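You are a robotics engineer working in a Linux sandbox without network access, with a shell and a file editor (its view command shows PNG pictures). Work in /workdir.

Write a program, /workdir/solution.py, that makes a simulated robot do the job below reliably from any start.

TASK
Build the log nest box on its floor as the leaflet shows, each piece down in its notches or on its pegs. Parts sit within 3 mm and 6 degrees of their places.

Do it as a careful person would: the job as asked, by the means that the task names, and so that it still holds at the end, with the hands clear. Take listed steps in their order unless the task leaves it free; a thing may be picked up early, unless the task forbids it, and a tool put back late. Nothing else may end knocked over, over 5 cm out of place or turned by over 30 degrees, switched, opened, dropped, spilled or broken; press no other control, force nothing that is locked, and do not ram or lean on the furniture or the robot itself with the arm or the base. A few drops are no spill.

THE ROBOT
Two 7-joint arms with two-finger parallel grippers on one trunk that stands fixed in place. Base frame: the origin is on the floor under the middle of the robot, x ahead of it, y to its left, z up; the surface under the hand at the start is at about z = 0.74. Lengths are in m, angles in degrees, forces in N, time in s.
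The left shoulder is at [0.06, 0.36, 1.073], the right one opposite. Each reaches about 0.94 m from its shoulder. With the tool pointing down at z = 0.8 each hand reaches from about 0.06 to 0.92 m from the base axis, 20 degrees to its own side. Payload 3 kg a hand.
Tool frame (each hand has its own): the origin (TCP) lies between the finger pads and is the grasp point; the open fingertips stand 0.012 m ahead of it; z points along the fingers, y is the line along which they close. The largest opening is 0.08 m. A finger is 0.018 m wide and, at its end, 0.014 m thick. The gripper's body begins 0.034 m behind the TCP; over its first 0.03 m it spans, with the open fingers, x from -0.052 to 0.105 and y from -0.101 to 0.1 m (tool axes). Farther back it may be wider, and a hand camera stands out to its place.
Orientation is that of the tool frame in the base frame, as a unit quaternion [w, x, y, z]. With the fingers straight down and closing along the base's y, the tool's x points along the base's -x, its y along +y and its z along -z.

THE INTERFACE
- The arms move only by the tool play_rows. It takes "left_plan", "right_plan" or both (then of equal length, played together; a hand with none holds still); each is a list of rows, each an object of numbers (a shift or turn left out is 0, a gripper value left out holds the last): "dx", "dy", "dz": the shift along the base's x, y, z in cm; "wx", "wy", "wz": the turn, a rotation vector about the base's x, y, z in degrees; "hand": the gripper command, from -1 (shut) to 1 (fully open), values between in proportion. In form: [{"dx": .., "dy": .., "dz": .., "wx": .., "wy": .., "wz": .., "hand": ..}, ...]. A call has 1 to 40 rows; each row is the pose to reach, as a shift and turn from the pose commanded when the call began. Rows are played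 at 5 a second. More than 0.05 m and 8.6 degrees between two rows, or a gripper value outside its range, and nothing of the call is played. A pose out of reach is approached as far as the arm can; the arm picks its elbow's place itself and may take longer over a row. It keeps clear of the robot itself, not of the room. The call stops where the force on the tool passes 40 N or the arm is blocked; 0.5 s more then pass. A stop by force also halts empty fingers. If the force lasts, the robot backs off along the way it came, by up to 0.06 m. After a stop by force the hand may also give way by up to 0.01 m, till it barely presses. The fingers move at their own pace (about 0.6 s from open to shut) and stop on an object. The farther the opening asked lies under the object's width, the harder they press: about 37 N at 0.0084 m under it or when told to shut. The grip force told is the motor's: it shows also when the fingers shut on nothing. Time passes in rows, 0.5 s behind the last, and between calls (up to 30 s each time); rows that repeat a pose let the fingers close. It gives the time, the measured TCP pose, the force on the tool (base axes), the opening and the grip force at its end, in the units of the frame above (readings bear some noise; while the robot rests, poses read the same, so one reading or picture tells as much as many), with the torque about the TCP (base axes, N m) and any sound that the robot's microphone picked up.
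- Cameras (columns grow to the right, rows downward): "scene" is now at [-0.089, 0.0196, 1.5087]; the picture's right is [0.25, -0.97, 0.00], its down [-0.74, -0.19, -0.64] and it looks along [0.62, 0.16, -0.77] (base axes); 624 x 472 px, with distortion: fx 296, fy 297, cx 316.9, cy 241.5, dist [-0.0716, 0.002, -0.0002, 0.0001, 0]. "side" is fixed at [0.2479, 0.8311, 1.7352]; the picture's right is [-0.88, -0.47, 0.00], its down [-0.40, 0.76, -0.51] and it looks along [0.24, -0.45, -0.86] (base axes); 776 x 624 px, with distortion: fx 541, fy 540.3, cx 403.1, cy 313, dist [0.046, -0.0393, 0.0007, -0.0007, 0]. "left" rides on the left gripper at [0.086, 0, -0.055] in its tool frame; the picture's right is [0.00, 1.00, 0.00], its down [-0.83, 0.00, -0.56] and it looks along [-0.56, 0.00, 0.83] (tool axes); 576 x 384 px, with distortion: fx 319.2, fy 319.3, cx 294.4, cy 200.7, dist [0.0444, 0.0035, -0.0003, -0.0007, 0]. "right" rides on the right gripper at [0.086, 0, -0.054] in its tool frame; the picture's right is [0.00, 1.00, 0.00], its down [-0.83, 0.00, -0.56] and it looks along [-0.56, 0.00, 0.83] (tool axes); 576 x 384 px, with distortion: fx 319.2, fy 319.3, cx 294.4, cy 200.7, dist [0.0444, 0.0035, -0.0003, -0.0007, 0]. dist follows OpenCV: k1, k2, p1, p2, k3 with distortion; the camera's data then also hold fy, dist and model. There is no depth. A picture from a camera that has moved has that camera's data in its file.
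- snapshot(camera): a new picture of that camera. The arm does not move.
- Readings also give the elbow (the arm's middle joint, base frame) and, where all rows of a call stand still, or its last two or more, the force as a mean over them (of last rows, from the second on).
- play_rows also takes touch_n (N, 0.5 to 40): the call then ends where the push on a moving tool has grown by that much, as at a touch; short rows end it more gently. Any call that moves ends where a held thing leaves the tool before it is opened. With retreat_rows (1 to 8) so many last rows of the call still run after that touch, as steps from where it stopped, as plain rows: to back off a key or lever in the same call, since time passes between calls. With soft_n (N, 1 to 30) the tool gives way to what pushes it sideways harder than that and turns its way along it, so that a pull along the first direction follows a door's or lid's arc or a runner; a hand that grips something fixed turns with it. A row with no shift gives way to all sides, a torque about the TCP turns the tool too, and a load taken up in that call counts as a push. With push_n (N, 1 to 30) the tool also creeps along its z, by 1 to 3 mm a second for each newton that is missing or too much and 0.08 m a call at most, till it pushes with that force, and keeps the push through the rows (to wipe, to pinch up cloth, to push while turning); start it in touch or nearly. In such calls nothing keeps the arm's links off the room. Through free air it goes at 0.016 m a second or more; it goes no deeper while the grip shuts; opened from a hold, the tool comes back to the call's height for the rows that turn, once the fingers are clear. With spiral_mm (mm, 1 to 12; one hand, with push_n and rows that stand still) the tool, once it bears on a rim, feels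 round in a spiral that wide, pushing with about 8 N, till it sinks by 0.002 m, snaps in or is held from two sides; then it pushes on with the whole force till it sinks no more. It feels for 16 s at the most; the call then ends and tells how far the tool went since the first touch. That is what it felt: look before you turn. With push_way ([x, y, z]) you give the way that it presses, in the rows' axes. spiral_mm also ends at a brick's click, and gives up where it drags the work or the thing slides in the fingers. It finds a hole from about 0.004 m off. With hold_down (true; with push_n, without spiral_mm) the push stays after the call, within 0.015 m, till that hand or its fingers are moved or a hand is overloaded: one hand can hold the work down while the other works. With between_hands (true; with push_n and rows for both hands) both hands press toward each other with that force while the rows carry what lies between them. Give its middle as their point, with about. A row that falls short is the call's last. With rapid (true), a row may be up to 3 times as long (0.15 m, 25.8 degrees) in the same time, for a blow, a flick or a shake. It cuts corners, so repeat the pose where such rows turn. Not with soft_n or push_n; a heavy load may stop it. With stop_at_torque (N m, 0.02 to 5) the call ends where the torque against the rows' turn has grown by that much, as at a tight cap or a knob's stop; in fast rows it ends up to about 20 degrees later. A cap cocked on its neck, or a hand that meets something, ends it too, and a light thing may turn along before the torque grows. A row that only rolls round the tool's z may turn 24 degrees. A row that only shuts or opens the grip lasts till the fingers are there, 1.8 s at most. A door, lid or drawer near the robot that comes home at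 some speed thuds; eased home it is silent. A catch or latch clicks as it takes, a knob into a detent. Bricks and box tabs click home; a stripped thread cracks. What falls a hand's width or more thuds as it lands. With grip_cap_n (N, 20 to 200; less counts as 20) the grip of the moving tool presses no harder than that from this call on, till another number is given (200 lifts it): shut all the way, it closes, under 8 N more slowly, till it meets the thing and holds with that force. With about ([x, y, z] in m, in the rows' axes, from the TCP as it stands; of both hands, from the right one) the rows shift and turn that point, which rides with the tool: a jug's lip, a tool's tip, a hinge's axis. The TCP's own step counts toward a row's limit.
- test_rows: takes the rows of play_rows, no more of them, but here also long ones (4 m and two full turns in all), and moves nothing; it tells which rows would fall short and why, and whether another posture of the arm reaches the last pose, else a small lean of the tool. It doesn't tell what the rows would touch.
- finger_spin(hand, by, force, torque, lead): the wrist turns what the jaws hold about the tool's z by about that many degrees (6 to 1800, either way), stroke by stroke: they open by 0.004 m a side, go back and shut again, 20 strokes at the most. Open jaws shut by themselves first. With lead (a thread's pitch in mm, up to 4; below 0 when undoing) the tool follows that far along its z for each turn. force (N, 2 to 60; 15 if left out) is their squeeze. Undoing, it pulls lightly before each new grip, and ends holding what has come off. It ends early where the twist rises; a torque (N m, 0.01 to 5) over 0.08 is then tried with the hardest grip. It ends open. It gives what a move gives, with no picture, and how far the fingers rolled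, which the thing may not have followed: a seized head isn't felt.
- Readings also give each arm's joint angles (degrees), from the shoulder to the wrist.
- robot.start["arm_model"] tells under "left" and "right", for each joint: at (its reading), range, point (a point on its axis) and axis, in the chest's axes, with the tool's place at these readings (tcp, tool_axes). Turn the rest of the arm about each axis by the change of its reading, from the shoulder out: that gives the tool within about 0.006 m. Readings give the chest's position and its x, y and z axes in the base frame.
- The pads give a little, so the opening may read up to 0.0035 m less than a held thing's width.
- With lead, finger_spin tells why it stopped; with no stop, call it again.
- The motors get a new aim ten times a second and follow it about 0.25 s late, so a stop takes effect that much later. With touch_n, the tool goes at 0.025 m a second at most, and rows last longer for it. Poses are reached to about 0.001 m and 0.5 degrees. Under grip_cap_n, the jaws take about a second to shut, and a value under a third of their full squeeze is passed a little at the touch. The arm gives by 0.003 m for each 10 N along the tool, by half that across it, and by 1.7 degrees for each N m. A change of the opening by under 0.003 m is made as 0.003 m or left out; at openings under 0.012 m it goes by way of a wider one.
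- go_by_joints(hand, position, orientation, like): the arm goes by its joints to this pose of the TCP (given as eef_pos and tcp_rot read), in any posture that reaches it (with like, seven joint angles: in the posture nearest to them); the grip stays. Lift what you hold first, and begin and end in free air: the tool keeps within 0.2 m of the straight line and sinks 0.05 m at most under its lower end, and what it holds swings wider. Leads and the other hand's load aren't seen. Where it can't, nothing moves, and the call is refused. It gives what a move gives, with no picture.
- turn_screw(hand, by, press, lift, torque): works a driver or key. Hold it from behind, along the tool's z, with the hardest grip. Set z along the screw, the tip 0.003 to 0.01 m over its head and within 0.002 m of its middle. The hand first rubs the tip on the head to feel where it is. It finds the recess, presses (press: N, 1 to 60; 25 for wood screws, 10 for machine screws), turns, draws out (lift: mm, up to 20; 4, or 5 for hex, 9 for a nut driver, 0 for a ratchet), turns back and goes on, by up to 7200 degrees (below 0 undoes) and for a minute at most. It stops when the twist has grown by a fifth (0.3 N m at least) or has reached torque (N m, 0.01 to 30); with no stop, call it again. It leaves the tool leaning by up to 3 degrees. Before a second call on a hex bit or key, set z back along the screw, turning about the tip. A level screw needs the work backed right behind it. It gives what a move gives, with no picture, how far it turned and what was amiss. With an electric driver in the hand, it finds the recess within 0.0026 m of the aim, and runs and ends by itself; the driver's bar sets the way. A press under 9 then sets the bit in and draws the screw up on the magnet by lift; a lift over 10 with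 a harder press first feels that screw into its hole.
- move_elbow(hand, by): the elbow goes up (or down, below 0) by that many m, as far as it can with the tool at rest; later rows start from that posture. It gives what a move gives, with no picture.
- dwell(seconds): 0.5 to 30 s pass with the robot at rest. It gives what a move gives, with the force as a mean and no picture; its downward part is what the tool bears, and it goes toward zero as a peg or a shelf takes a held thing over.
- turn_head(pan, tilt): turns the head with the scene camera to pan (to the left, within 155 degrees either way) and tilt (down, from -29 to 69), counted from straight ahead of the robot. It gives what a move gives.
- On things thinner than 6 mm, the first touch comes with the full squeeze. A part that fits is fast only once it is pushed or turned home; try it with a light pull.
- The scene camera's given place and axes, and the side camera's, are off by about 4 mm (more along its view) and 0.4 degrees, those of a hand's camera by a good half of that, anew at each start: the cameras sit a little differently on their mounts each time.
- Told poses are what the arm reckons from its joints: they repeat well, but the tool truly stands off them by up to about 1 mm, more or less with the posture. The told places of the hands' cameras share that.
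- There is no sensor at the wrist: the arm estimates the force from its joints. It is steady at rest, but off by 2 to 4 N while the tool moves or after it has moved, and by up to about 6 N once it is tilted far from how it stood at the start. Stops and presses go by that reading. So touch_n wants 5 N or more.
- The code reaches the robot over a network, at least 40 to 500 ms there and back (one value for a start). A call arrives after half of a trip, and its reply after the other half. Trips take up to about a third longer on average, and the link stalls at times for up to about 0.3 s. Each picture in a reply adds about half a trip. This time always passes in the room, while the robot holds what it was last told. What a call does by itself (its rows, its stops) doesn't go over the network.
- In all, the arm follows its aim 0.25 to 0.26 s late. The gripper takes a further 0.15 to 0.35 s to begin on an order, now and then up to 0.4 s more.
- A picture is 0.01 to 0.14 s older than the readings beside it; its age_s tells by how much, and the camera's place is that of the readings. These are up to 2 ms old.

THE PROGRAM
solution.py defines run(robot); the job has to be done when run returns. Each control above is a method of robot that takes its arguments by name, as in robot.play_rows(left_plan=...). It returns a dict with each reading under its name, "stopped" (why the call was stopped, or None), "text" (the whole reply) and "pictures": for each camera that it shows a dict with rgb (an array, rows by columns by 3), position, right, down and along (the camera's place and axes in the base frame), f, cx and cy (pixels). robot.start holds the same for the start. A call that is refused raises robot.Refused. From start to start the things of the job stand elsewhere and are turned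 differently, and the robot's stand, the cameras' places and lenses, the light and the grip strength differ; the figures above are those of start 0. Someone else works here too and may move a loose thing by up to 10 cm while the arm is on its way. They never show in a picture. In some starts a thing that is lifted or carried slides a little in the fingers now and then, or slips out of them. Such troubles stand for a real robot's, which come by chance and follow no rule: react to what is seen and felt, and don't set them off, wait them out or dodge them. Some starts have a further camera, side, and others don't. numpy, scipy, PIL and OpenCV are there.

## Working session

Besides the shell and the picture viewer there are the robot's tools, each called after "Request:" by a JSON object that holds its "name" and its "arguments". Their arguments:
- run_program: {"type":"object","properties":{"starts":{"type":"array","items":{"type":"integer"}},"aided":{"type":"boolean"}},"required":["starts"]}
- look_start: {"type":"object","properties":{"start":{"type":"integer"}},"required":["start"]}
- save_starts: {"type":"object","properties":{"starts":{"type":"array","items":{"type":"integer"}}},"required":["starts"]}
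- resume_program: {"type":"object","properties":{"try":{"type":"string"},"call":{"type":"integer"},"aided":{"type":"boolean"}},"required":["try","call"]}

Start 0 reads:
time: 0.0
left_eef_pos: [0.4976, 0.1999, 1.0438]
left_tcp_rot: [-0.001, 0.0, 1.0, 0.0]
left_force: [0.0, 0.0, 0.0]
left_moment: [0.0, 0.0, 0.0]
left_width: 0.08
left_gripper_force: 0.2
left_joint angles: [13.7, -12.1, 6.2, 136.4, 1.6, 55.8, 18.8]
left_elbow: [0.0708, 0.348, 1.3992]
right_eef_pos: [0.5851, -0.3073, 0.9995]
right_tcp_rot: [0.001, 0.0, 1.0, 0.0]
right_force: [0.0, 0.0, 0.0]
right_moment: [0.0, 0.0, 0.0]
right_width: 0.08
right_gripper_force: 0.1
right_joint angles: [5.5, 1.4, 0.3, 128.1, -0.1, 50.4, 5.8]
right_elbow: [0.1502, -0.3509, 1.3869]
chest position: [0.0, -0.0001, 1.073]
chest axes: [[1.0, 0.0, 0.0], [0.0, 1.0, 0.0], [0.0, 0.0, 1.0]]
head pan, tilt: [14.6, 50.3]
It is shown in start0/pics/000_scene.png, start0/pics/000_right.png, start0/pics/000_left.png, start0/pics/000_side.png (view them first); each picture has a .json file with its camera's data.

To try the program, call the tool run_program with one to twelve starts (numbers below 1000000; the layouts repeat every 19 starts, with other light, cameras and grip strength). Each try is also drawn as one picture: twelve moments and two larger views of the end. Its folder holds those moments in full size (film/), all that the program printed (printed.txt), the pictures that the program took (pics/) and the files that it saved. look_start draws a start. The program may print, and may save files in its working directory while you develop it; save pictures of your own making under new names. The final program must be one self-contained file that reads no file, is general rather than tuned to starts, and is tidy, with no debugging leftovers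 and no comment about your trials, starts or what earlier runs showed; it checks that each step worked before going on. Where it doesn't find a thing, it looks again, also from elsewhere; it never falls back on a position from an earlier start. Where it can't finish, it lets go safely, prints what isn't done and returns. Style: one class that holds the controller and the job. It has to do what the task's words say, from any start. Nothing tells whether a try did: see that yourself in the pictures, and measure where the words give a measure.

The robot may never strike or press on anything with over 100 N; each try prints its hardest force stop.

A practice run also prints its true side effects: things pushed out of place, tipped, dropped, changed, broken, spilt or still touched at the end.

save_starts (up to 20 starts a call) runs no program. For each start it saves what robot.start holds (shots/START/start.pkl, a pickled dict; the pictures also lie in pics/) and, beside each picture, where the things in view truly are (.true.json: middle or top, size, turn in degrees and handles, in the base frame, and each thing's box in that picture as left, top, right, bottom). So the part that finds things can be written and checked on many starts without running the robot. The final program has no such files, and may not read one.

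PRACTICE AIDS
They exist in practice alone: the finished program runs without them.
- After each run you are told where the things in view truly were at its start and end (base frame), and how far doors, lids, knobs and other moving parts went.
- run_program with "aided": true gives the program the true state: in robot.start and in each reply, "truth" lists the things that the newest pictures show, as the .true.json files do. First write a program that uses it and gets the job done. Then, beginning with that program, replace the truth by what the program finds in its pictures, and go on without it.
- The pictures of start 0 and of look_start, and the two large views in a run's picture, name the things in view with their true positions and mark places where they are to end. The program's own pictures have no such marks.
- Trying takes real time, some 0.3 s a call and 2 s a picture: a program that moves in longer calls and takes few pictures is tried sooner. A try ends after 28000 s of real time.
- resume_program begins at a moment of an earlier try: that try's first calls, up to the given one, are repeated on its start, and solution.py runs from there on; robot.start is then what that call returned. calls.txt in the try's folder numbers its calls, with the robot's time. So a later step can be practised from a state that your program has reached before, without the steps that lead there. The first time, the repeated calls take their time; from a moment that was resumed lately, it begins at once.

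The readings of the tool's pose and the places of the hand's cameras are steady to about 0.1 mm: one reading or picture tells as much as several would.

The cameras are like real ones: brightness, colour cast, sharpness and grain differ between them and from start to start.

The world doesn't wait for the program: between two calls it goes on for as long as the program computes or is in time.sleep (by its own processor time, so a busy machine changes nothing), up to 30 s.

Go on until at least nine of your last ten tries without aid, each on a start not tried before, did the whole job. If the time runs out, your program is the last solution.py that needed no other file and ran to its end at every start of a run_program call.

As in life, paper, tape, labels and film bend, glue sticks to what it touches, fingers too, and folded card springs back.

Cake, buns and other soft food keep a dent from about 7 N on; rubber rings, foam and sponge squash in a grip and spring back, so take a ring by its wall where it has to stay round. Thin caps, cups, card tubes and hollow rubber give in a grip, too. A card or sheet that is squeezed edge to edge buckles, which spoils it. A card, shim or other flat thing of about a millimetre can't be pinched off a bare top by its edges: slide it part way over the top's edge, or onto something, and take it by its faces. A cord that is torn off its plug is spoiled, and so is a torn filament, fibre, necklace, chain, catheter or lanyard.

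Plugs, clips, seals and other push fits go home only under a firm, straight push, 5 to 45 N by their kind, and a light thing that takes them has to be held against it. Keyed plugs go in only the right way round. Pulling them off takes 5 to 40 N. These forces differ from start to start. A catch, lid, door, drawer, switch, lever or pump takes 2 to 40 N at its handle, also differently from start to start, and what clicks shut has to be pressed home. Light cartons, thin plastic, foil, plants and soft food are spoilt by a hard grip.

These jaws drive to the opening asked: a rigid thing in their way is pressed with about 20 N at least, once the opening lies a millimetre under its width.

```bash
cd /workdir; ls -laR . | head -50; cat start0/pics/*.json; nproc; python3 -V
```

```text
.:
total 16
drwxr-xr-x  4 agent agent 4096 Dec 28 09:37 .
drwxr-xr-x 22 root  root  4096 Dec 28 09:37 ..
drwxr-xr-x  2 agent agent 4096 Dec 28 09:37 pics
drwxr-xr-x  3 agent agent 4096 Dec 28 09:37 start0

./pics:
total 8
drwxr-xr-x 2 agent agent 4096 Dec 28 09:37 .
drwxr-xr-x 4 agent agent 4096 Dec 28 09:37 ..

./start0:
total 12
drwxr-xr-x 3 agent agent 4096 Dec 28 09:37 .
drwxr-xr-x 4 agent agent 4096 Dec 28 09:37 ..
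drwxr-xr-x 2 agent agent 4096 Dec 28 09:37 pics

./start0/pics:
total 1876
drwxr-xr-x 2 agent agent   4096 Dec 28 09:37 .
drwxr-xr-x 3 agent agent   4096 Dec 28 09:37 ..
-rw-r--r-- 1 agent agent    273 Jan  1  1970 000_left.json
-rw-r--r-- 1 agent agent 327219 Jan  1  1970 000_left.png
-rw-r--r-- 1 agent agent    273 Jan  1  1970 000_right.json
-rw-r--r-- 1 agent agent 330187 Jan  1  1970 000_right.png
-rw-r--r-- 1 agent agent    276 Jan  1  1970 000_scene.json
-rw-r--r-- 1 agent agent 485646 Jan  1  1970 000_scene.png
-rw-r--r-- 1 agent agent    277 Jan  1  1970 000_side.json
-rw-r--r-- 1 agent agent 749060 Jan  1  1970 000_side.png
{"position": [0.4114, 0.1993, 1.0985], "right": [-0.0001, 1.0, 0.001], "down": [0.8279, -0.0004, 0.5608], "along": [0.5608, 0.0008, -0.828], "f": 319.2, "cx": 294.4, "cy": 200.7, "fy": 319.3, "dist": [0.0444, 0.0035, -0.0003, -0.0007, 0], "model": "radial", "age_s": 0.118}{"position": [0.4994, -0.3087, 1.0538], "right": [-0.0004, 1.0, 0.0002], "down": [0.8257, 0.0002, 0.564], "along": [0.564, 0.0004, -0.8257], "f": 319.2, "cx": 294.4, "cy": 200.7, "fy": 319.3, "dist": [0.0444, 0.0035, -0.0003, -0.0007, 0], "model": "radial", "age_s": 0.099}{"position": [-0.089, 0.0196, 1.5087], "right": [0.2526, -0.9676, 0.0], "down": [-0.7447, -0.1945, -0.6384], "along": [0.6177, 0.1613, -0.7697], "f": 296.0, "cx": 316.9, "cy": 241.5, "fy": 297.0, "dist": [-0.0716, 0.002, -0.0002, 0.0001, 0], "model": "radial", "age_s": 0.109}{"position": [0.2479, 0.8311, 1.7352], "right": [-0.8825, -0.4702, 0.0], "down": [-0.4042, 0.7587, -0.5109], "along": [0.2402, -0.4509, -0.8597], "f": 541.0, "cx": 403.1, "cy": 313.0, "fy": 540.3, "dist": [0.046, -0.0393, 0.0007, -0.0007, 0], "model": "radial", "age_s": 0.125}2
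Python 3.13.15
```

View /workdir/start0/pics/000_scene.png

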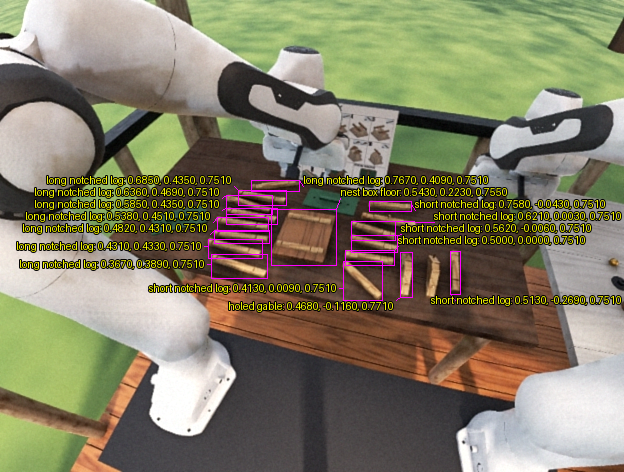

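View /workdir/start0/pics/000_right.png

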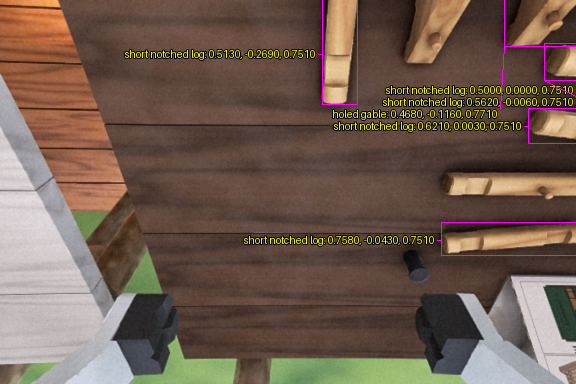

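View /workdir/start0/pics/000_left.png

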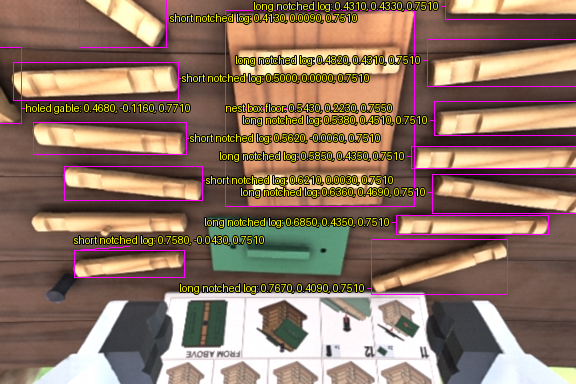

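View /workdir/start0/pics/000_side.png

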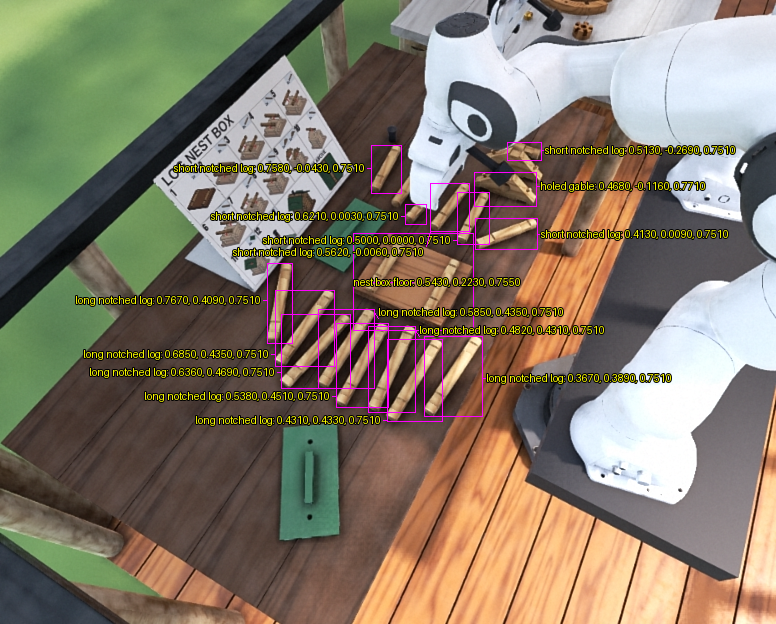

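Request:
{"name": "save_starts", "arguments": {"starts": [0,1,2,3,4,5,6,7,8,9,10,11,12,13,14,15,16,17,18]}}

```text
shots/0: start.pkl, pics/000_scene.true.json, pics/000_right.true.json, pics/000_left.true.json, pics/000_side.true.json
shots/1: start.pkl, pics/000_scene.true.json, pics/000_right.true.json, pics/000_left.true.json, pics/000_side.true.json
shots/2: start.pkl, pics/000_scene.true.json, pics/000_right.true.json, pics/000_left.true.json, pics/000_side.true.json
shots/3: start.pkl, pics/000_scene.true.json, pics/000_right.true.json, pics/000_left.true.json, pics/000_side.true.json
shots/4: start.pkl, pics/000_scene.true.json, pics/000_right.true.json, pics/000_left.true.json, pics/000_side.true.json
shots/5: start.pkl, pics/000_scene.true.json, pics/000_right.true.json, pics/000_left.true.json, pics/000_side.true.json
shots/6: start.pkl, pics/000_scene.true.json, pics/000_right.true.json, pics/000_left.true.json, pics/000_side.true.json
shots/7: start.pkl, pics/000_scene.true.json, pics/000_right.true.json, pics/000_left.true.json, pics/000_side.true.json
shots/8: start.pkl, pics/000_scene.true.json, pics/000_right.true.json, pics/000_left.true.json, pics/000_side.true.json
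shots/9: start.pkl, pics/000_scene.true.json, pics/000_right.true.json, pics/000_left.true.json, pics/000_side.true.json
shots/10: start.pkl, pics/000_scene.true.json, pics/000_right.true.json, pics/000_left.true.json, pics/000_side.true.json
shots/11: start.pkl, pics/000_scene.true.json, pics/000_right.true.json, pics/000_left.true.json, pics/000_side.true.json
shots/12: start.pkl, pics/000_scene.true.json, pics/000_right.true.json, pics/000_left.true.json, pics/000_side.true.json
shots/13: start.pkl, pics/000_scene.true.json, pics/000_right.true.json, pics/000_left.true.json, pics/000_side.true.json
shots/14: start.pkl, pics/000_scene.true.json, pics/000_right.true.json, pics/000_left.true.json, pics/000_side.true.json
shots/15: start.pkl, pics/000_scene.true.json, pics/000_right.true.json, pics/000_left.true.json, pics/000_side.true.json
shots/16: start.pkl, pics/000_scene.true.json, pics/000_right.true.json, pics/000_left.true.json, pics/000_side.true.json
shots/17: start.pkl, pics/000_scene.true.json, pics/000_right.true.json, pics/000_left.true.json, pics/000_side.true.json
shots/18: start.pkl, pics/000_scene.true.json, pics/000_right.true.json, pics/000_left.true.json, pics/000_side.true.json
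```

```bash
cd /workdir; ls shots/0 shots/0/pics; cat shots/0/pics/000_scene.true.json; echo; cat shots/0/pics/000_side.true.json; python3 -c "
import pickle
d=pickle.load(open('shots/0/start.pkl','rb'))
for k,v in d.items():
    if k=='pictures':
        for c,p in v.items(): print(c,{a:(b if a!='rgb' else b.shape) for a,b in p.items()})
    else: print(k,':',v)
"; pip list 2>/dev/null; free -g
```

```text
shots/0:
pics
start.pkl

shots/0/pics:
000_left.json
000_left.png
000_left.true.json
000_right.json
000_right.png
000_right.true.json
000_scene.json
000_scene.png
000_scene.true.json
000_side.json
000_side.png
000_side.true.json
{"time_s": 0.0, "things": [{"name": "nest box floor", "centre": [0.543, 0.223, 0.755], "size": [0.21, 0.17, 0.031], "yaw": -179.0, "tilt": 0, "foot_top_z": [0.74, 0.771], "box": [271, 209, 336, 265]}, {"name": "long notched log", "centre": [0.367, 0.389, 0.751], "size": [0.188, 0.022, 0.022], "yaw": -95.0, "tilt": 0, "foot_top_z": [0.74, 0.762], "box": [211, 254, 267, 278]}, {"name": "long notched log", "centre": [0.431, 0.433, 0.751], "size": [0.188, 0.022, 0.022], "yaw": -92.0, "tilt": 0, "foot_top_z": [0.74, 0.762], "box": [208, 239, 262, 258]}, {"name": "short notched log", "centre": [0.413, 0.009, 0.751], "size": [0.152, 0.022, 0.022], "yaw": 53.0, "tilt": 0, "foot_top_z": [0.74, 0.762], "box": [343, 261, 382, 300]}, {"name": "short notched log", "centre": [0.758, -0.043, 0.751], "size": [0.152, 0.022, 0.022], "yaw": -83.0, "tilt": 0, "foot_top_z": [0.74, 0.762], "box": [369, 201, 411, 211]}, {"name": "long notched log", "centre": [0.482, 0.431, 0.751], "size": [0.188, 0.022, 0.022], "yaw": -84.0, "tilt": 0, "foot_top_z": [0.74, 0.762], "box": [214, 230, 269, 243]}, {"name": "long notched log", "centre": [0.538, 0.451, 0.751], "size": [0.188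, 0.022, 0.022], "yaw": -87.0, "tilt": 0, "foot_top_z": [0.74, 0.762], "box": [217, 217, 268, 231]}, {"name": "short notched log", "centre": [0.5, 0.0, 0.751], "size": [0.152, 0.022, 0.022], "yaw": 93.0, "tilt": 0, "foot_top_z": [0.74, 0.762], "box": [345, 250, 394, 265]}, {"name": "short notched log", "centre": [0.562, -0.006, 0.751], "size": [0.152, 0.022, 0.022], "yaw": -94.0, "tilt": 0, "foot_top_z": [0.74, 0.762], "box": [351, 235, 397, 252]}, {"name": "long notched log", "centre": [0.585, 0.435, 0.751], "size": [0.188, 0.022, 0.022], "yaw": -90.0, "tilt": 0, "foot_top_z": [0.74, 0.762], "box": [226, 208, 277, 224]}, {"name": "long notched log", "centre": [0.636, 0.469, 0.751], "size": [0.188, 0.022, 0.022], "yaw": 81.0, "tilt": 0, "foot_top_z": [0.74, 0.762], "box": [226, 195, 272, 214]}, {"name": "short notched log", "centre": [0.513, -0.269, 0.751], "size": [0.152, 0.022, 0.022], "yaw": -1.0, "tilt": 0, "foot_top_z": [0.74, 0.762], "box": [450, 251, 460, 294]}, {"name": "short notched log", "centre": [0.621, 0.003, 0.751], "size": [0.152, 0.022, 0.022], "yaw": -98.0, "tilt": 0, "foot_top_z": [0.74, 0.762], "box": [351, 221, 395, 240]}, {"name": "long notched log", "centre": [0.685, 0.435, 0.751], "size": [0.188, 0.022, 0.022], "yaw": -90.0, "tilt": 0, "foot_top_z": [0.74, 0.762], "box": [238, 190, 286, 205]}, {"name": "long notched log", "centre": [0.767, 0.409, 0.751], "size": [0.188, 0.022, 0.022], "yaw": 116.0, "tilt": 0, "foot_top_z": [0.74, 0.762], "box": [251, 180, 299, 191]}, {"name": "holed gable", "centre": [0.468, -0.116, 0.771], "size": [0.022, 0.152, 0.062], "yaw": -88.0, "tilt": 0, "foot_top_z": [0.74, 0.802], "box": [400, 252, 412, 297]}]}
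{"time_s": 0.0, "things": [{"name": "nest box floor", "centre": [0.543, 0.223, 0.755], "size": [0.21, 0.17, 0.031], "yaw": -179.0, "tilt": 0, "foot_top_z": [0.74, 0.771], "box": [353, 233, 473, 330]}, {"name": "long notched log", "centre": [0.367, 0.389, 0.751], "size": [0.188, 0.022, 0.022], "yaw": -95.0, "tilt": 0, "foot_top_z": [0.74, 0.762], "box": [424, 336, 482, 416]}, {"name": "long notched log", "centre": [0.431, 0.433, 0.751], "size": [0.188, 0.022, 0.022], "yaw": -92.0, "tilt": 0, "foot_top_z": [0.74, 0.762], "box": [387, 339, 442, 421]}, {"name": "short notched log", "centre": [0.413, 0.009, 0.751], "size": [0.152, 0.022, 0.022], "yaw": 53.0, "tilt": 0, "foot_top_z": [0.74, 0.762], "box": [475, 218, 537, 249]}, {"name": "short notched log", "centre": [0.758, -0.043, 0.751], "size": [0.152, 0.022, 0.022], "yaw": -83.0, "tilt": 0, "foot_top_z": [0.74, 0.762], "box": [371, 145, 401, 193]}, {"name": "long notched log", "centre": [0.482, 0.431, 0.751], "size": [0.188, 0.022, 0.022], "yaw": -84.0, "tilt": 0, "foot_top_z": [0.74, 0.762], "box": [368, 326, 415, 412]}, {"name": "long notched log", "centre": [0.538, 0.451, 0.751], "size": [0.188, 0.022, 0.022], "yaw": -87.0, "tilt": 0, "foot_top_z": [0.74, 0.762], "box": [336, 323, 388, 407]}, {"name": "short notched log", "centre": [0.5, 0.0, 0.751], "size": [0.152, 0.022, 0.022], "yaw": 93.0, "tilt": 0, "foot_top_z": [0.74, 0.762], "box": [457, 192, 489, 244]}, {"name": "short notched log", "centre": [0.562, -0.006, 0.751], "size": [0.152, 0.022, 0.022], "yaw": -94.0, "tilt": 0, "foot_top_z": [0.74, 0.762], "box": [430, 183, 469, 231]}, {"name": "long notched log", "centre": [0.585, 0.435, 0.751], "size": [0.188, 0.022, 0.022], "yaw": -90.0, "tilt": 0, "foot_top_z": [0.74, 0.762], "box": [318, 309, 374, 388]}, {"name":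 "long notched log", "centre": [0.636, 0.469, 0.751], "size": [0.188, 0.022, 0.022], "yaw": 81.0, "tilt": 0, "foot_top_z": [0.74, 0.762], "box": [281, 314, 350, 388]}, {"name": "short notched log", "centre": [0.513, -0.269, 0.751], "size": [0.152, 0.022, 0.022], "yaw": -1.0, "tilt": 0, "foot_top_z": [0.74, 0.762], "box": [507, 142, 541, 160]}, {"name": "short notched log", "centre": [0.621, 0.003, 0.751], "size": [0.152, 0.022, 0.022], "yaw": -98.0, "tilt": 0, "foot_top_z": [0.74, 0.762], "box": [405, 204, 426, 224]}, {"name": "long notched log", "centre": [0.685, 0.435, 0.751], "size": [0.188, 0.022, 0.022], "yaw": -90.0, "tilt": 0, "foot_top_z": [0.74, 0.762], "box": [275, 290, 334, 366]}, {"name": "long notched log", "centre": [0.767, 0.409, 0.751], "size": [0.188, 0.022, 0.022], "yaw": 116.0, "tilt": 0, "foot_top_z": [0.74, 0.762], "box": [267, 263, 292, 343]}, {"name": "holed gable", "centre": [0.468, -0.116, 0.771], "size": [0.022, 0.152, 0.062], "yaw": -88.0, "tilt": 0, "foot_top_z": [0.74, 0.802], "box": [474, 172, 536, 206]}]}stopped : None
text : time: 0.0
left_eef_pos: [0.4976, 0.1999, 1.0438]
left_tcp_rot: [-0.001, 0.0, 1.0, 0.0]
left_force: [0.0, 0.0, 0.0]
left_moment: [0.0, 0.0, 0.0]
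left_width: 0.08
left_gripper_force: 0.2
left_joint angles: [13.7, -12.1, 6.2, 136.4, 1.6, 55.8, 18.8]
left_elbow: [0.0708, 0.348, 1.3992]
right_eef_pos: [0.5851, -0.3073, 0.9995]
right_tcp_rot: [0.001, 0.0, 1.0, 0.0]
right_force: [0.0, 0.0, 0.0]
right_moment: [0.0, 0.0, 0.0]
right_width: 0.08
right_gripper_force: 0.1
right_joint angles: [5.5, 1.4, 0.3, 128.1, -0.1, 50.4, 5.8]
right_elbow: [0.1502, -0.3509, 1.3869]
chest position: [0.0, -0.0001, 1.073]
chest axes: [[1.0, 0.0, 0.0], [0.0, 1.0, 0.0], [0.0, 0.0, 1.0]]
head pan, tilt: [14.6, 50.3]
time : 0.0
left_eef_pos : [0.4976, 0.1999, 1.0438]
left_tcp_rot : [-0.001, 0.0, 1.0, 0.0]
left_force : [0.0, 0.0, 0.0]
left_moment : [0.0, 0.0, 0.0]
left_width : 0.08
left_gripper_force : 0.2
left_joint angles : [13.7, -12.1, 6.2, 136.4, 1.6, 55.8, 18.8]
left_elbow : [0.0708, 0.348, 1.3992]
right_eef_pos : [0.5851, -0.3073, 0.9995]
right_tcp_rot : [0.001, 0.0, 1.0, 0.0]
right_force : [0.0, 0.0, 0.0]
right_moment : [0.0, 0.0, 0.0]
right_width : 0.08
right_gripper_force : 0.1
right_joint angles : [5.5, 1.4, 0.3, 128.1, -0.1, 50.4, 5.8]
right_elbow : [0.1502, -0.3509, 1.3869]
chest position : [0.0, -0.0001, 1.073]
chest axes : [[1.0, 0.0, 0.0], [0.0, 1.0, 0.0], [0.0, 0.0, 1.0]]
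head pan, tilt : [14.6, 50.3]
scene {'position': array([-0.089 ,  0.0196,  1.5087]), 'right': array([ 0.2526, -0.9676,  0.    ]), 'down': array([-0.7447, -0.1945, -0.6384]), 'along': array([ 0.6177,  0.1613, -0.7697]), 'f': 296.0, 'cx': 316.9, 'cy': 241.5, 'fy': 297.0, 'dist': array([-0.0716,  0.002 , -0.0002,  0.0001,  0.    ]), 'model': 'radial', 'age_s': 0.109, 'rgb': (472, 624, 3)}
right {'position': array([ 0.4994, -0.3087,  1.0538]), 'right': array([-4.e-04,  1.e+00,  2.e-04]), 'down': array([8.257e-01, 2.000e-04, 5.640e-01]), 'along': array([ 5.640e-01,  4.000e-04, -8.257e-01]), 'f': 319.2, 'cx': 294.4, 'cy': 200.7, 'fy': 319.3, 'dist': array([ 0.0444,  0.0035, -0.0003, -0.0007,  0.    ]), 'model': 'radial', 'age_s': 0.099, 'rgb': (384, 576, 3)}
left {'position': array([0.4114, 0.1993, 1.0985]), 'right': array([-1.e-04,  1.e+00,  1.e-03]), 'down': array([ 8.279e-01, -4.000e-04,  5.608e-01]), 'along': array([ 5.608e-01,  8.000e-04, -8.280e-01]), 'f': 319.2, 'cx': 294.4, 'cy': 200.7, 'fy': 319.3, 'dist': array([ 0.0444,  0.0035, -0.0003, -0.0007,  0.    ]), 'model': 'radial', 'age_s': 0.118, 'rgb': (384, 576, 3)}
side {'position': array([0.2479, 0.8311, 1.7352]), 'right': array([-0.8825, -0.4702,  0.    ]), 'down': array([-0.4042,  0.7587, -0.5109]), 'along': array([ 0.2402, -0.4509, -0.8597]), 'f': 541.0, 'cx': 403.1, 'cy': 313.0, 'fy': 540.3, 'dist': array([ 0.046 , -0.0393,  0.0007, -0.0007,  0.    ]), 'model': 'radial', 'age_s': 0.125, 'rgb': (624, 776, 3)}
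arm_model : {'left': {'at': [13.75, -12.14, 6.15, 136.37, 1.59, 55.81, 18.83], 'range': [[-164.0, 164.0], [-99.0, 99.0], [-164.0, 164.0], [6.0, 174.0], [-164.0, 164.0], [-33.0, 179.0], [-209.0, 119.0]], 'point': [[0.06, 0.36, 0.0], [0.06, 0.36, 0.0], [-0.0045, 0.3758, 0.3089], [0.0713, 0.3481, 0.3262], [0.4147, 0.2283, 0.178], [0.4147, 0.2283, 0.178], [0.4978, 0.1999, 0.0708]], 'axis': [[0.0, 0.0, -1.0], [0.2376, 0.9714, 0.0], [0.2042, -0.05, -0.9777], [0.338, 0.9409, 0.0225], [-0.7817, 0.2674, 0.5634], [0.3234, 0.9463, -0.0003], [0.0018, -0.0003, 1.0]], 'slides': [False, False, False, False, False, False, False], 'tcp': [0.4976, 0.1999, -0.0292], 'tool_axes': [[-1.0, 0.0007, 0.0018], [0.0007, 1.0, 0.0003], [-0.0018, 0.0003, -1.0]]}, 'right': {'at': [5.45, 1.45, 0.28, 128.06, -0.06, 50.38, 5.77], 'range': [[-164.0, 164.0], [-99.0, 99.0], [-164.0, 164.0], [6.0, 174.0], [-164.0, 164.0], [-33.0, 179.0], [-209.0, 119.0]], 'point': [[0.06, -0.36, 0.0], [0.06, -0.36, 0.0], [0.068, -0.3592, 0.3159], [0.15, -0.351, 0.3138], [0.497, -0.3162, 0.1332], [0.497, -0.3162, 0.1332], [0.5848, -0.3074, 0.0263]], 'axis': [[0.0, 0.0, 1.0], [-0.095, 0.9955, 0.0], [0.0252, 0.0024, 0.9997], [-0.0998, 0.995, 0.0001], [0.7677, 0.0771, -0.6362], [-0.1005, 0.9949, -0.0007], [0.0021, -0.0005, -1.0]], 'slides': [False, False, False, False, False, False, False], 'tcp': [0.585, -0.3074, -0.0737], 'tool_axes': [[-1.0, 0.0001, -0.0021], [0.0001, 1.0, -0.0005], [0.0021, -0.0005, -1.0]]}}
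               total        used        free      shared  buff/cache   available
Mem:               3           0           3           0           0           3
Swap:              0           0           0
```

```bash
cd /workdir; python3 -c "
import json,glob
for s in range(19):
    seen={}
    for f in glob.glob(f'shots/{s}/pics/*.true.json'):
        for t in json.load(open(f))['things']:
            seen[(t['name'],tuple(t['centre']))]=t
    print('== start',s,len(seen))
    for k in sorted(seen):
        t=seen[k]; print('  ',t['name'],t['centre'],t['size'],t['yaw'],t['tilt'],t['foot_top_z'],{a:b for a,b in t.items() if a not in ('name','centre','size','yaw','tilt','foot_top_z','box')})
" > alltrue.txt; head -90 alltrue.txt; cut -c4- alltrue.txt | cut -d'[' -f1 | sort | uniq -c | sort -rn | head -20; python3 -c "
import numpy,scipy,cv2,PIL;print(numpy.__version__,scipy.__version__,cv2.__version__,PIL.__version__)"; python3 -c "import torch"; python3 -c "import numba"; python3 -c "import matplotlib"; which gcc g++ cc
```

```text
== start 0 16
   holed gable [0.468, -0.116, 0.771] [0.022, 0.152, 0.062] -88.0 0 [0.74, 0.802] {}
   long notched log [0.367, 0.389, 0.751] [0.188, 0.022, 0.022] -95.0 0 [0.74, 0.762] {}
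   long notched log [0.431, 0.433, 0.751] [0.188, 0.022, 0.022] -92.0 0 [0.74, 0.762] {}
   long notched log [0.482, 0.431, 0.751] [0.188, 0.022, 0.022] -84.0 0 [0.74, 0.762] {}
   long notched log [0.538, 0.451, 0.751] [0.188, 0.022, 0.022] -87.0 0 [0.74, 0.762] {}
   long notched log [0.585, 0.435, 0.751] [0.188, 0.022, 0.022] -90.0 0 [0.74, 0.762] {}
   long notched log [0.636, 0.469, 0.751] [0.188, 0.022, 0.022] 81.0 0 [0.74, 0.762] {}
   long notched log [0.685, 0.435, 0.751] [0.188, 0.022, 0.022] -90.0 0 [0.74, 0.762] {}
   long notched log [0.767, 0.409, 0.751] [0.188, 0.022, 0.022] 116.0 0 [0.74, 0.762] {}
   nest box floor [0.543, 0.223, 0.755] [0.21, 0.17, 0.031] -179.0 0 [0.74, 0.771] {}
   short notched log [0.413, 0.009, 0.751] [0.152, 0.022, 0.022] 53.0 0 [0.74, 0.762] {}
   short notched log [0.5, 0.0, 0.751] [0.152, 0.022, 0.022] 93.0 0 [0.74, 0.762] {}
   short notched log [0.513, -0.269, 0.751] [0.152, 0.022, 0.022] -1.0 0 [0.74, 0.762] {}
   short notched log [0.562, -0.006, 0.751] [0.152, 0.022, 0.022] -94.0 0 [0.74, 0.762] {}
   short notched log [0.621, 0.003, 0.751] [0.152, 0.022, 0.022] -98.0 0 [0.74, 0.762] {}
   short notched log [0.758, -0.043, 0.751] [0.152, 0.022, 0.022] -83.0 0 [0.74, 0.762] {}
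== start 1 16
   holed gable [0.63, -0.245, 0.771] [0.022, 0.152, 0.062] -129.0 0 [0.74, 0.802] {}
   long notched log [0.432, 0.498, 0.751] [0.188, 0.022, 0.022] -94.0 0 [0.74, 0.762] {}
   long notched log [0.485, 0.485, 0.751] [0.188, 0.022, 0.022] -90.0 0 [0.74, 0.762] {}
   long notched log [0.534, 0.482, 0.751] [0.188, 0.022, 0.022] -87.0 0 [0.74, 0.762] {}
   long notched log [0.585, 0.485, 0.751] [0.188, 0.022, 0.022] -90.0 0 [0.74, 0.762] {}
   long notched log [0.628, 0.529, 0.751] [0.188, 0.022, 0.022] -89.0 0 [0.74, 0.762] {}
   long notched log [0.687, 0.453, 0.751] [0.188, 0.022, 0.022] -91.0 0 [0.74, 0.762] {}
   long notched log [0.768, 0.474, 0.751] [0.188, 0.022, 0.022] 82.0 0 [0.74, 0.762] {}
   long notched log [0.786, 0.631, 0.751] [0.188, 0.022, 0.022] -168.0 0 [0.74, 0.762] {}
   nest box floor [0.532, 0.249, 0.755] [0.21, 0.17, 0.031] -4.0 0 [0.74, 0.771] {}
   short notched log [0.432, 0.02, 0.751] [0.152, 0.022, 0.022] -85.0 0 [0.74, 0.762] {}
   short notched log [0.485, 0.021, 0.751] [0.152, 0.022, 0.022] -85.0 0 [0.74, 0.762] {}
   short notched log [0.535, 0.049, 0.751] [0.152, 0.022, 0.022] -89.0 0 [0.74, 0.762] {}
   short notched log [0.592, 0.04, 0.751] [0.152, 0.022, 0.022] -91.0 0 [0.74, 0.762] {}
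   short notched log [0.635, 0.035, 0.751] [0.152, 0.022, 0.022] -90.0 0 [0.74, 0.762] {}
   short notched log [0.69, 0.004, 0.751] [0.152, 0.022, 0.022] -81.0 0 [0.74, 0.762] {}
== start 2 16
   holed gable [0.55, -0.283, 0.771] [0.022, 0.152, 0.062] -85.0 0 [0.74, 0.802] {}
   long notched log [0.425, 0.402, 0.751] [0.188, 0.022, 0.022] -94.0 0 [0.74, 0.762] {}
   long notched log [0.484, 0.337, 0.751] [0.188, 0.022, 0.022] -94.0 0 [0.74, 0.762] {}
   long notched log [0.539, 0.344, 0.751] [0.188, 0.022, 0.022] -89.0 0 [0.74, 0.762] {}
   long notched log [0.585, 0.335, 0.751] [0.188, 0.022, 0.022] -90.0 0 [0.74, 0.762] {}
   long notched log [0.636, 0.301, 0.751] [0.188, 0.022, 0.022] -93.0 0 [0.74, 0.762] {}
   long notched log [0.687, 0.334, 0.751] [0.188, 0.022, 0.022] -87.0 0 [0.74, 0.762] {}
   long notched log [0.741, 0.343, 0.751] [0.188, 0.022, 0.022] -87.0 0 [0.74, 0.762] {}
   long notched log [0.804, 0.32, 0.751] [0.188, 0.022, 0.022] -89.0 0 [0.74, 0.762] {}
   nest box floor [0.573, 0.088, 0.755] [0.21, 0.17, 0.031] -6.0 0 [0.74, 0.771] {}
   short notched log [0.414, 0.09, 0.751] [0.152, 0.022, 0.022] 94.0 0 [0.74, 0.762] {}
   short notched log [0.48, -0.073, 0.751] [0.152, 0.022, 0.022] -12.0 0 [0.74, 0.762] {}
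   short notched log [0.592, -0.144, 0.751] [0.152, 0.022, 0.022] -89.0 0 [0.74, 0.762] {}
   short notched log [0.635, -0.115, 0.751] [0.152, 0.022, 0.022] -90.0 0 [0.74, 0.762] {}
   short notched log [0.709, -0.126, 0.751] [0.152, 0.022, 0.022] -112.0 0 [0.74, 0.762] {}
   short notched log [0.844, -0.183, 0.751] [0.152, 0.022, 0.022] 118.0 0 [0.74, 0.762] {}
== start 3 16
   holed gable [0.451, -0.179, 0.771] [0.022, 0.152, 0.062] -158.0 0 [0.74, 0.802] {}
   long notched log [0.414, 0.359, 0.751] [0.188, 0.022, 0.022] 81.0 0 [0.74, 0.762] {}
   long notched log [0.473, 0.512, 0.751] [0.188, 0.022, 0.022] -91.0 0 [0.74, 0.762] {}
   long notched log [0.517, 0.469, 0.751] [0.188, 0.022, 0.022] -88.0 0 [0.74, 0.762] {}
   long notched log [0.584, 0.49, 0.751] [0.188, 0.022, 0.022] -95.0 0 [0.74, 0.762] {}
   long notched log [0.62, 0.638, 0.751] [0.188, 0.022, 0.022] 163.0 0 [0.74, 0.762] {}
   long notched log [0.639, 0.47, 0.751] [0.188, 0.022, 0.022] -89.0 0 [0.74, 0.762] {}
   long notched log [0.685, 0.485, 0.751] [0.188, 0.022, 0.022] -90.0 0 [0.74, 0.762] {}
   long notched log [0.759, 0.425, 0.751] [0.188, 0.022, 0.022] -106.0 0 [0.74, 0.762] {}
   nest box floor [0.585, 0.262, 0.755] [0.21, 0.17, 0.031] 175.0 0 [0.74, 0.771] {}
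   short notched log [0.421, 0.118, 0.751] [0.152, 0.022, 0.022] -88.0 0 [0.74, 0.762] {}
   short notched log [0.479, 0.024, 0.751] [0.152, 0.022, 0.022] -89.0 0 [0.74, 0.762] {}
   short notched log [0.531, 0.043, 0.751] [0.152, 0.022, 0.022] -95.0 0 [0.74, 0.762] {}
   short notched log [0.585, 0.073, 0.751] [0.152, 0.022, 0.022] -89.0 0 [0.74, 0.762] {}
   short notched log [0.663, 0.039, 0.751] [0.152, 0.022, 0.022] -71.0 0 [0.74, 0.762] {}
   short notched log [0.798, -0.004, 0.751] [0.152, 0.022, 0.022] -96.0 0 [0.74, 0.762] {}
== start 4 16
   holed gable [0.428, -0.264, 0.771] [0.022, 0.152, 0.062] 60.0 0 [0.74, 0.802] {}
   long notched log [0.331, 0.463, 0.751] [0.188, 0.022, 0.022] -88.0 0 [0.74, 0.762] {}
   long notched log [0.402, 0.306, 0.751] [0.188, 0.022, 0.022] 1.0 0 [0.74, 0.762] {}
   long notched log [0.413, 0.445, 0.751] [0.188, 0.022, 0.022] -86.0 0 [0.74, 0.762] {}
   long notched log [0.49, 0.451, 0.751] [0.188, 0.022, 0.022] -94.0 0 [0.74, 0.762] {}
   long notched log [0.543, 0.429, 0.751] [0.188, 0.022, 0.022] -91.0 0 [0.74, 0.762] {}
   long notched log [0.585, 0.435, 0.751] [0.188, 0.022, 0.022] -90.0 0 [0.74, 0.762] {}
   long notched log [0.635, 0.435, 0.751] [0.188, 0.022, 0.022] -90.0 0 [0.74, 0.762] {}
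   long notched log [0.763, 0.546, 0.751] [0.188, 0.022, 0.022] 148.0 0 [0.74, 0.762] {}
   nest box floor [0.431, 0.179, 0.755] [0.21, 0.17, 0.031] -173.0 0 [0.74, 0.771] {}
   short notched log [0.341, -0.038, 0.751] [0.152, 0.022, 0.022] -88.0 0 [0.74, 0.762] {}
   short notched log [0.395, -0.045, 0.751] [0.152, 0.022, 0.022] -91.0 0 [0.74, 0.762] {}
   short notched log [0.441, -0.03, 0.751] [0.152, 0.022, 0.022] -91.0 0 [0.74, 0.762] {}
   short notched log [0.485, -0.015, 0.751] [0.152, 0.022, 0.022] -90.0 0 [0.74, 0.762] {}
   short notched log [0.533, -0.024, 0.751] [0.152, 0.022, 0.022] -94.0 0 [0.74, 0.762] {}
   short notched log [0.61, 0.02, 0.751] [0.152, 0.022, 0.022] -104.0 0 [0.74, 0.762] {}
== start 5 16
   holed gable [0.436, -0.328, 0.771] [0.022, 0.152, 0.062] -17.0 0 [0.74, 0.802] {}
   long notched log [0.418, 0.331, 0.751] [0.188, 0.022, 0.022] -88.0 0 [0.74, 0.762] {}
   long notched log [0.485, 0.335, 0.751] [0.188, 0.022, 0.022] -90.0 0 [0.74, 0.762] {}
   long notched log [0.535, 0.335, 0.751] [0.188, 0.022, 0.022] -90.0 0 [0.74, 0.762] {}
    152 long notched log 
    114 short notched log 
     19 nest box floor 
     19 holed gable 
      1 start 9 16
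      1 start 8 16
      1 start 7 16
      1 start 6 16
      1 start 5 16
      1 start 4 16
      1 start 3 16
      1 start 2 16
      1 start 18 16
      1 start 17 16
      1 start 16 16
      1 start 15 16
      1 start 14 16
      1 start 13 16
      1 start 12 16
      1 start 11 16
2.3.5 1.16.1 4.12.0 12.3.0Traceback (most recent call last):
  File "<string>", line 1, in <module>
    import torch
ModuleNotFoundError: No module named 'torch'
Traceback (most recent call last):
  File "<string>", line 1, in <module>
    import numba
ModuleNotFoundError: No module named 'numba'
Traceback (most recent call last):
  File "<string>", line 1, in <module>
    import matplotlib
ModuleNotFoundError: No module named 'matplotlib'
which: no gcc in (/usr/local/sbin:/usr/local/bin:/usr/sbin:/usr/bin:/sbin:/bin)
which: no g++ in (/usr/local/sbin:/usr/local/bin:/usr/sbin:/usr/bin:/sbin:/bin)
which: no cc in (/usr/local/sbin:/usr/local/bin:/usr/sbin:/usr/bin:/sbin:/bin)
```

```bash
cd /workdir; mkdir -p v; python3 -c "
from PIL import Image
ims=[Image.open(f'shots/{s}/pics/000_scene.png') for s in range(19)]
print([i.size for i in ims])
print([Image.open(f'shots/{s}/pics/000_left.png').size for s in range(19)])
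for k in range(0,19,6):
    M=Image.new('RGB',(3*640,2*480))
    for j,i in enumerate(ims[k:k+6]): M.paste(i.resize((640,480)),((j%3)*640,(j//3)*480))
    M.save(f'v/sc{k}.png')
"
```

```text
[(624, 472), (624, 472), (624, 472), (624, 472), (624, 472), (624, 472), (624, 472), (624, 472), (624, 472), (624, 472), (624, 472), (624, 472), (624, 472), (624, 472), (624, 472), (624, 472), (624, 472), (624, 472), (624, 472)]
[(576, 384), (576, 384), (576, 384), (576, 384), (576, 384), (576, 384), (576, 384), (576, 384), (576, 384), (576, 384), (576, 384), (576, 384), (576, 384), (576, 384), (576, 384), (576, 384), (576, 384), (576, 384), (576, 384)]
```

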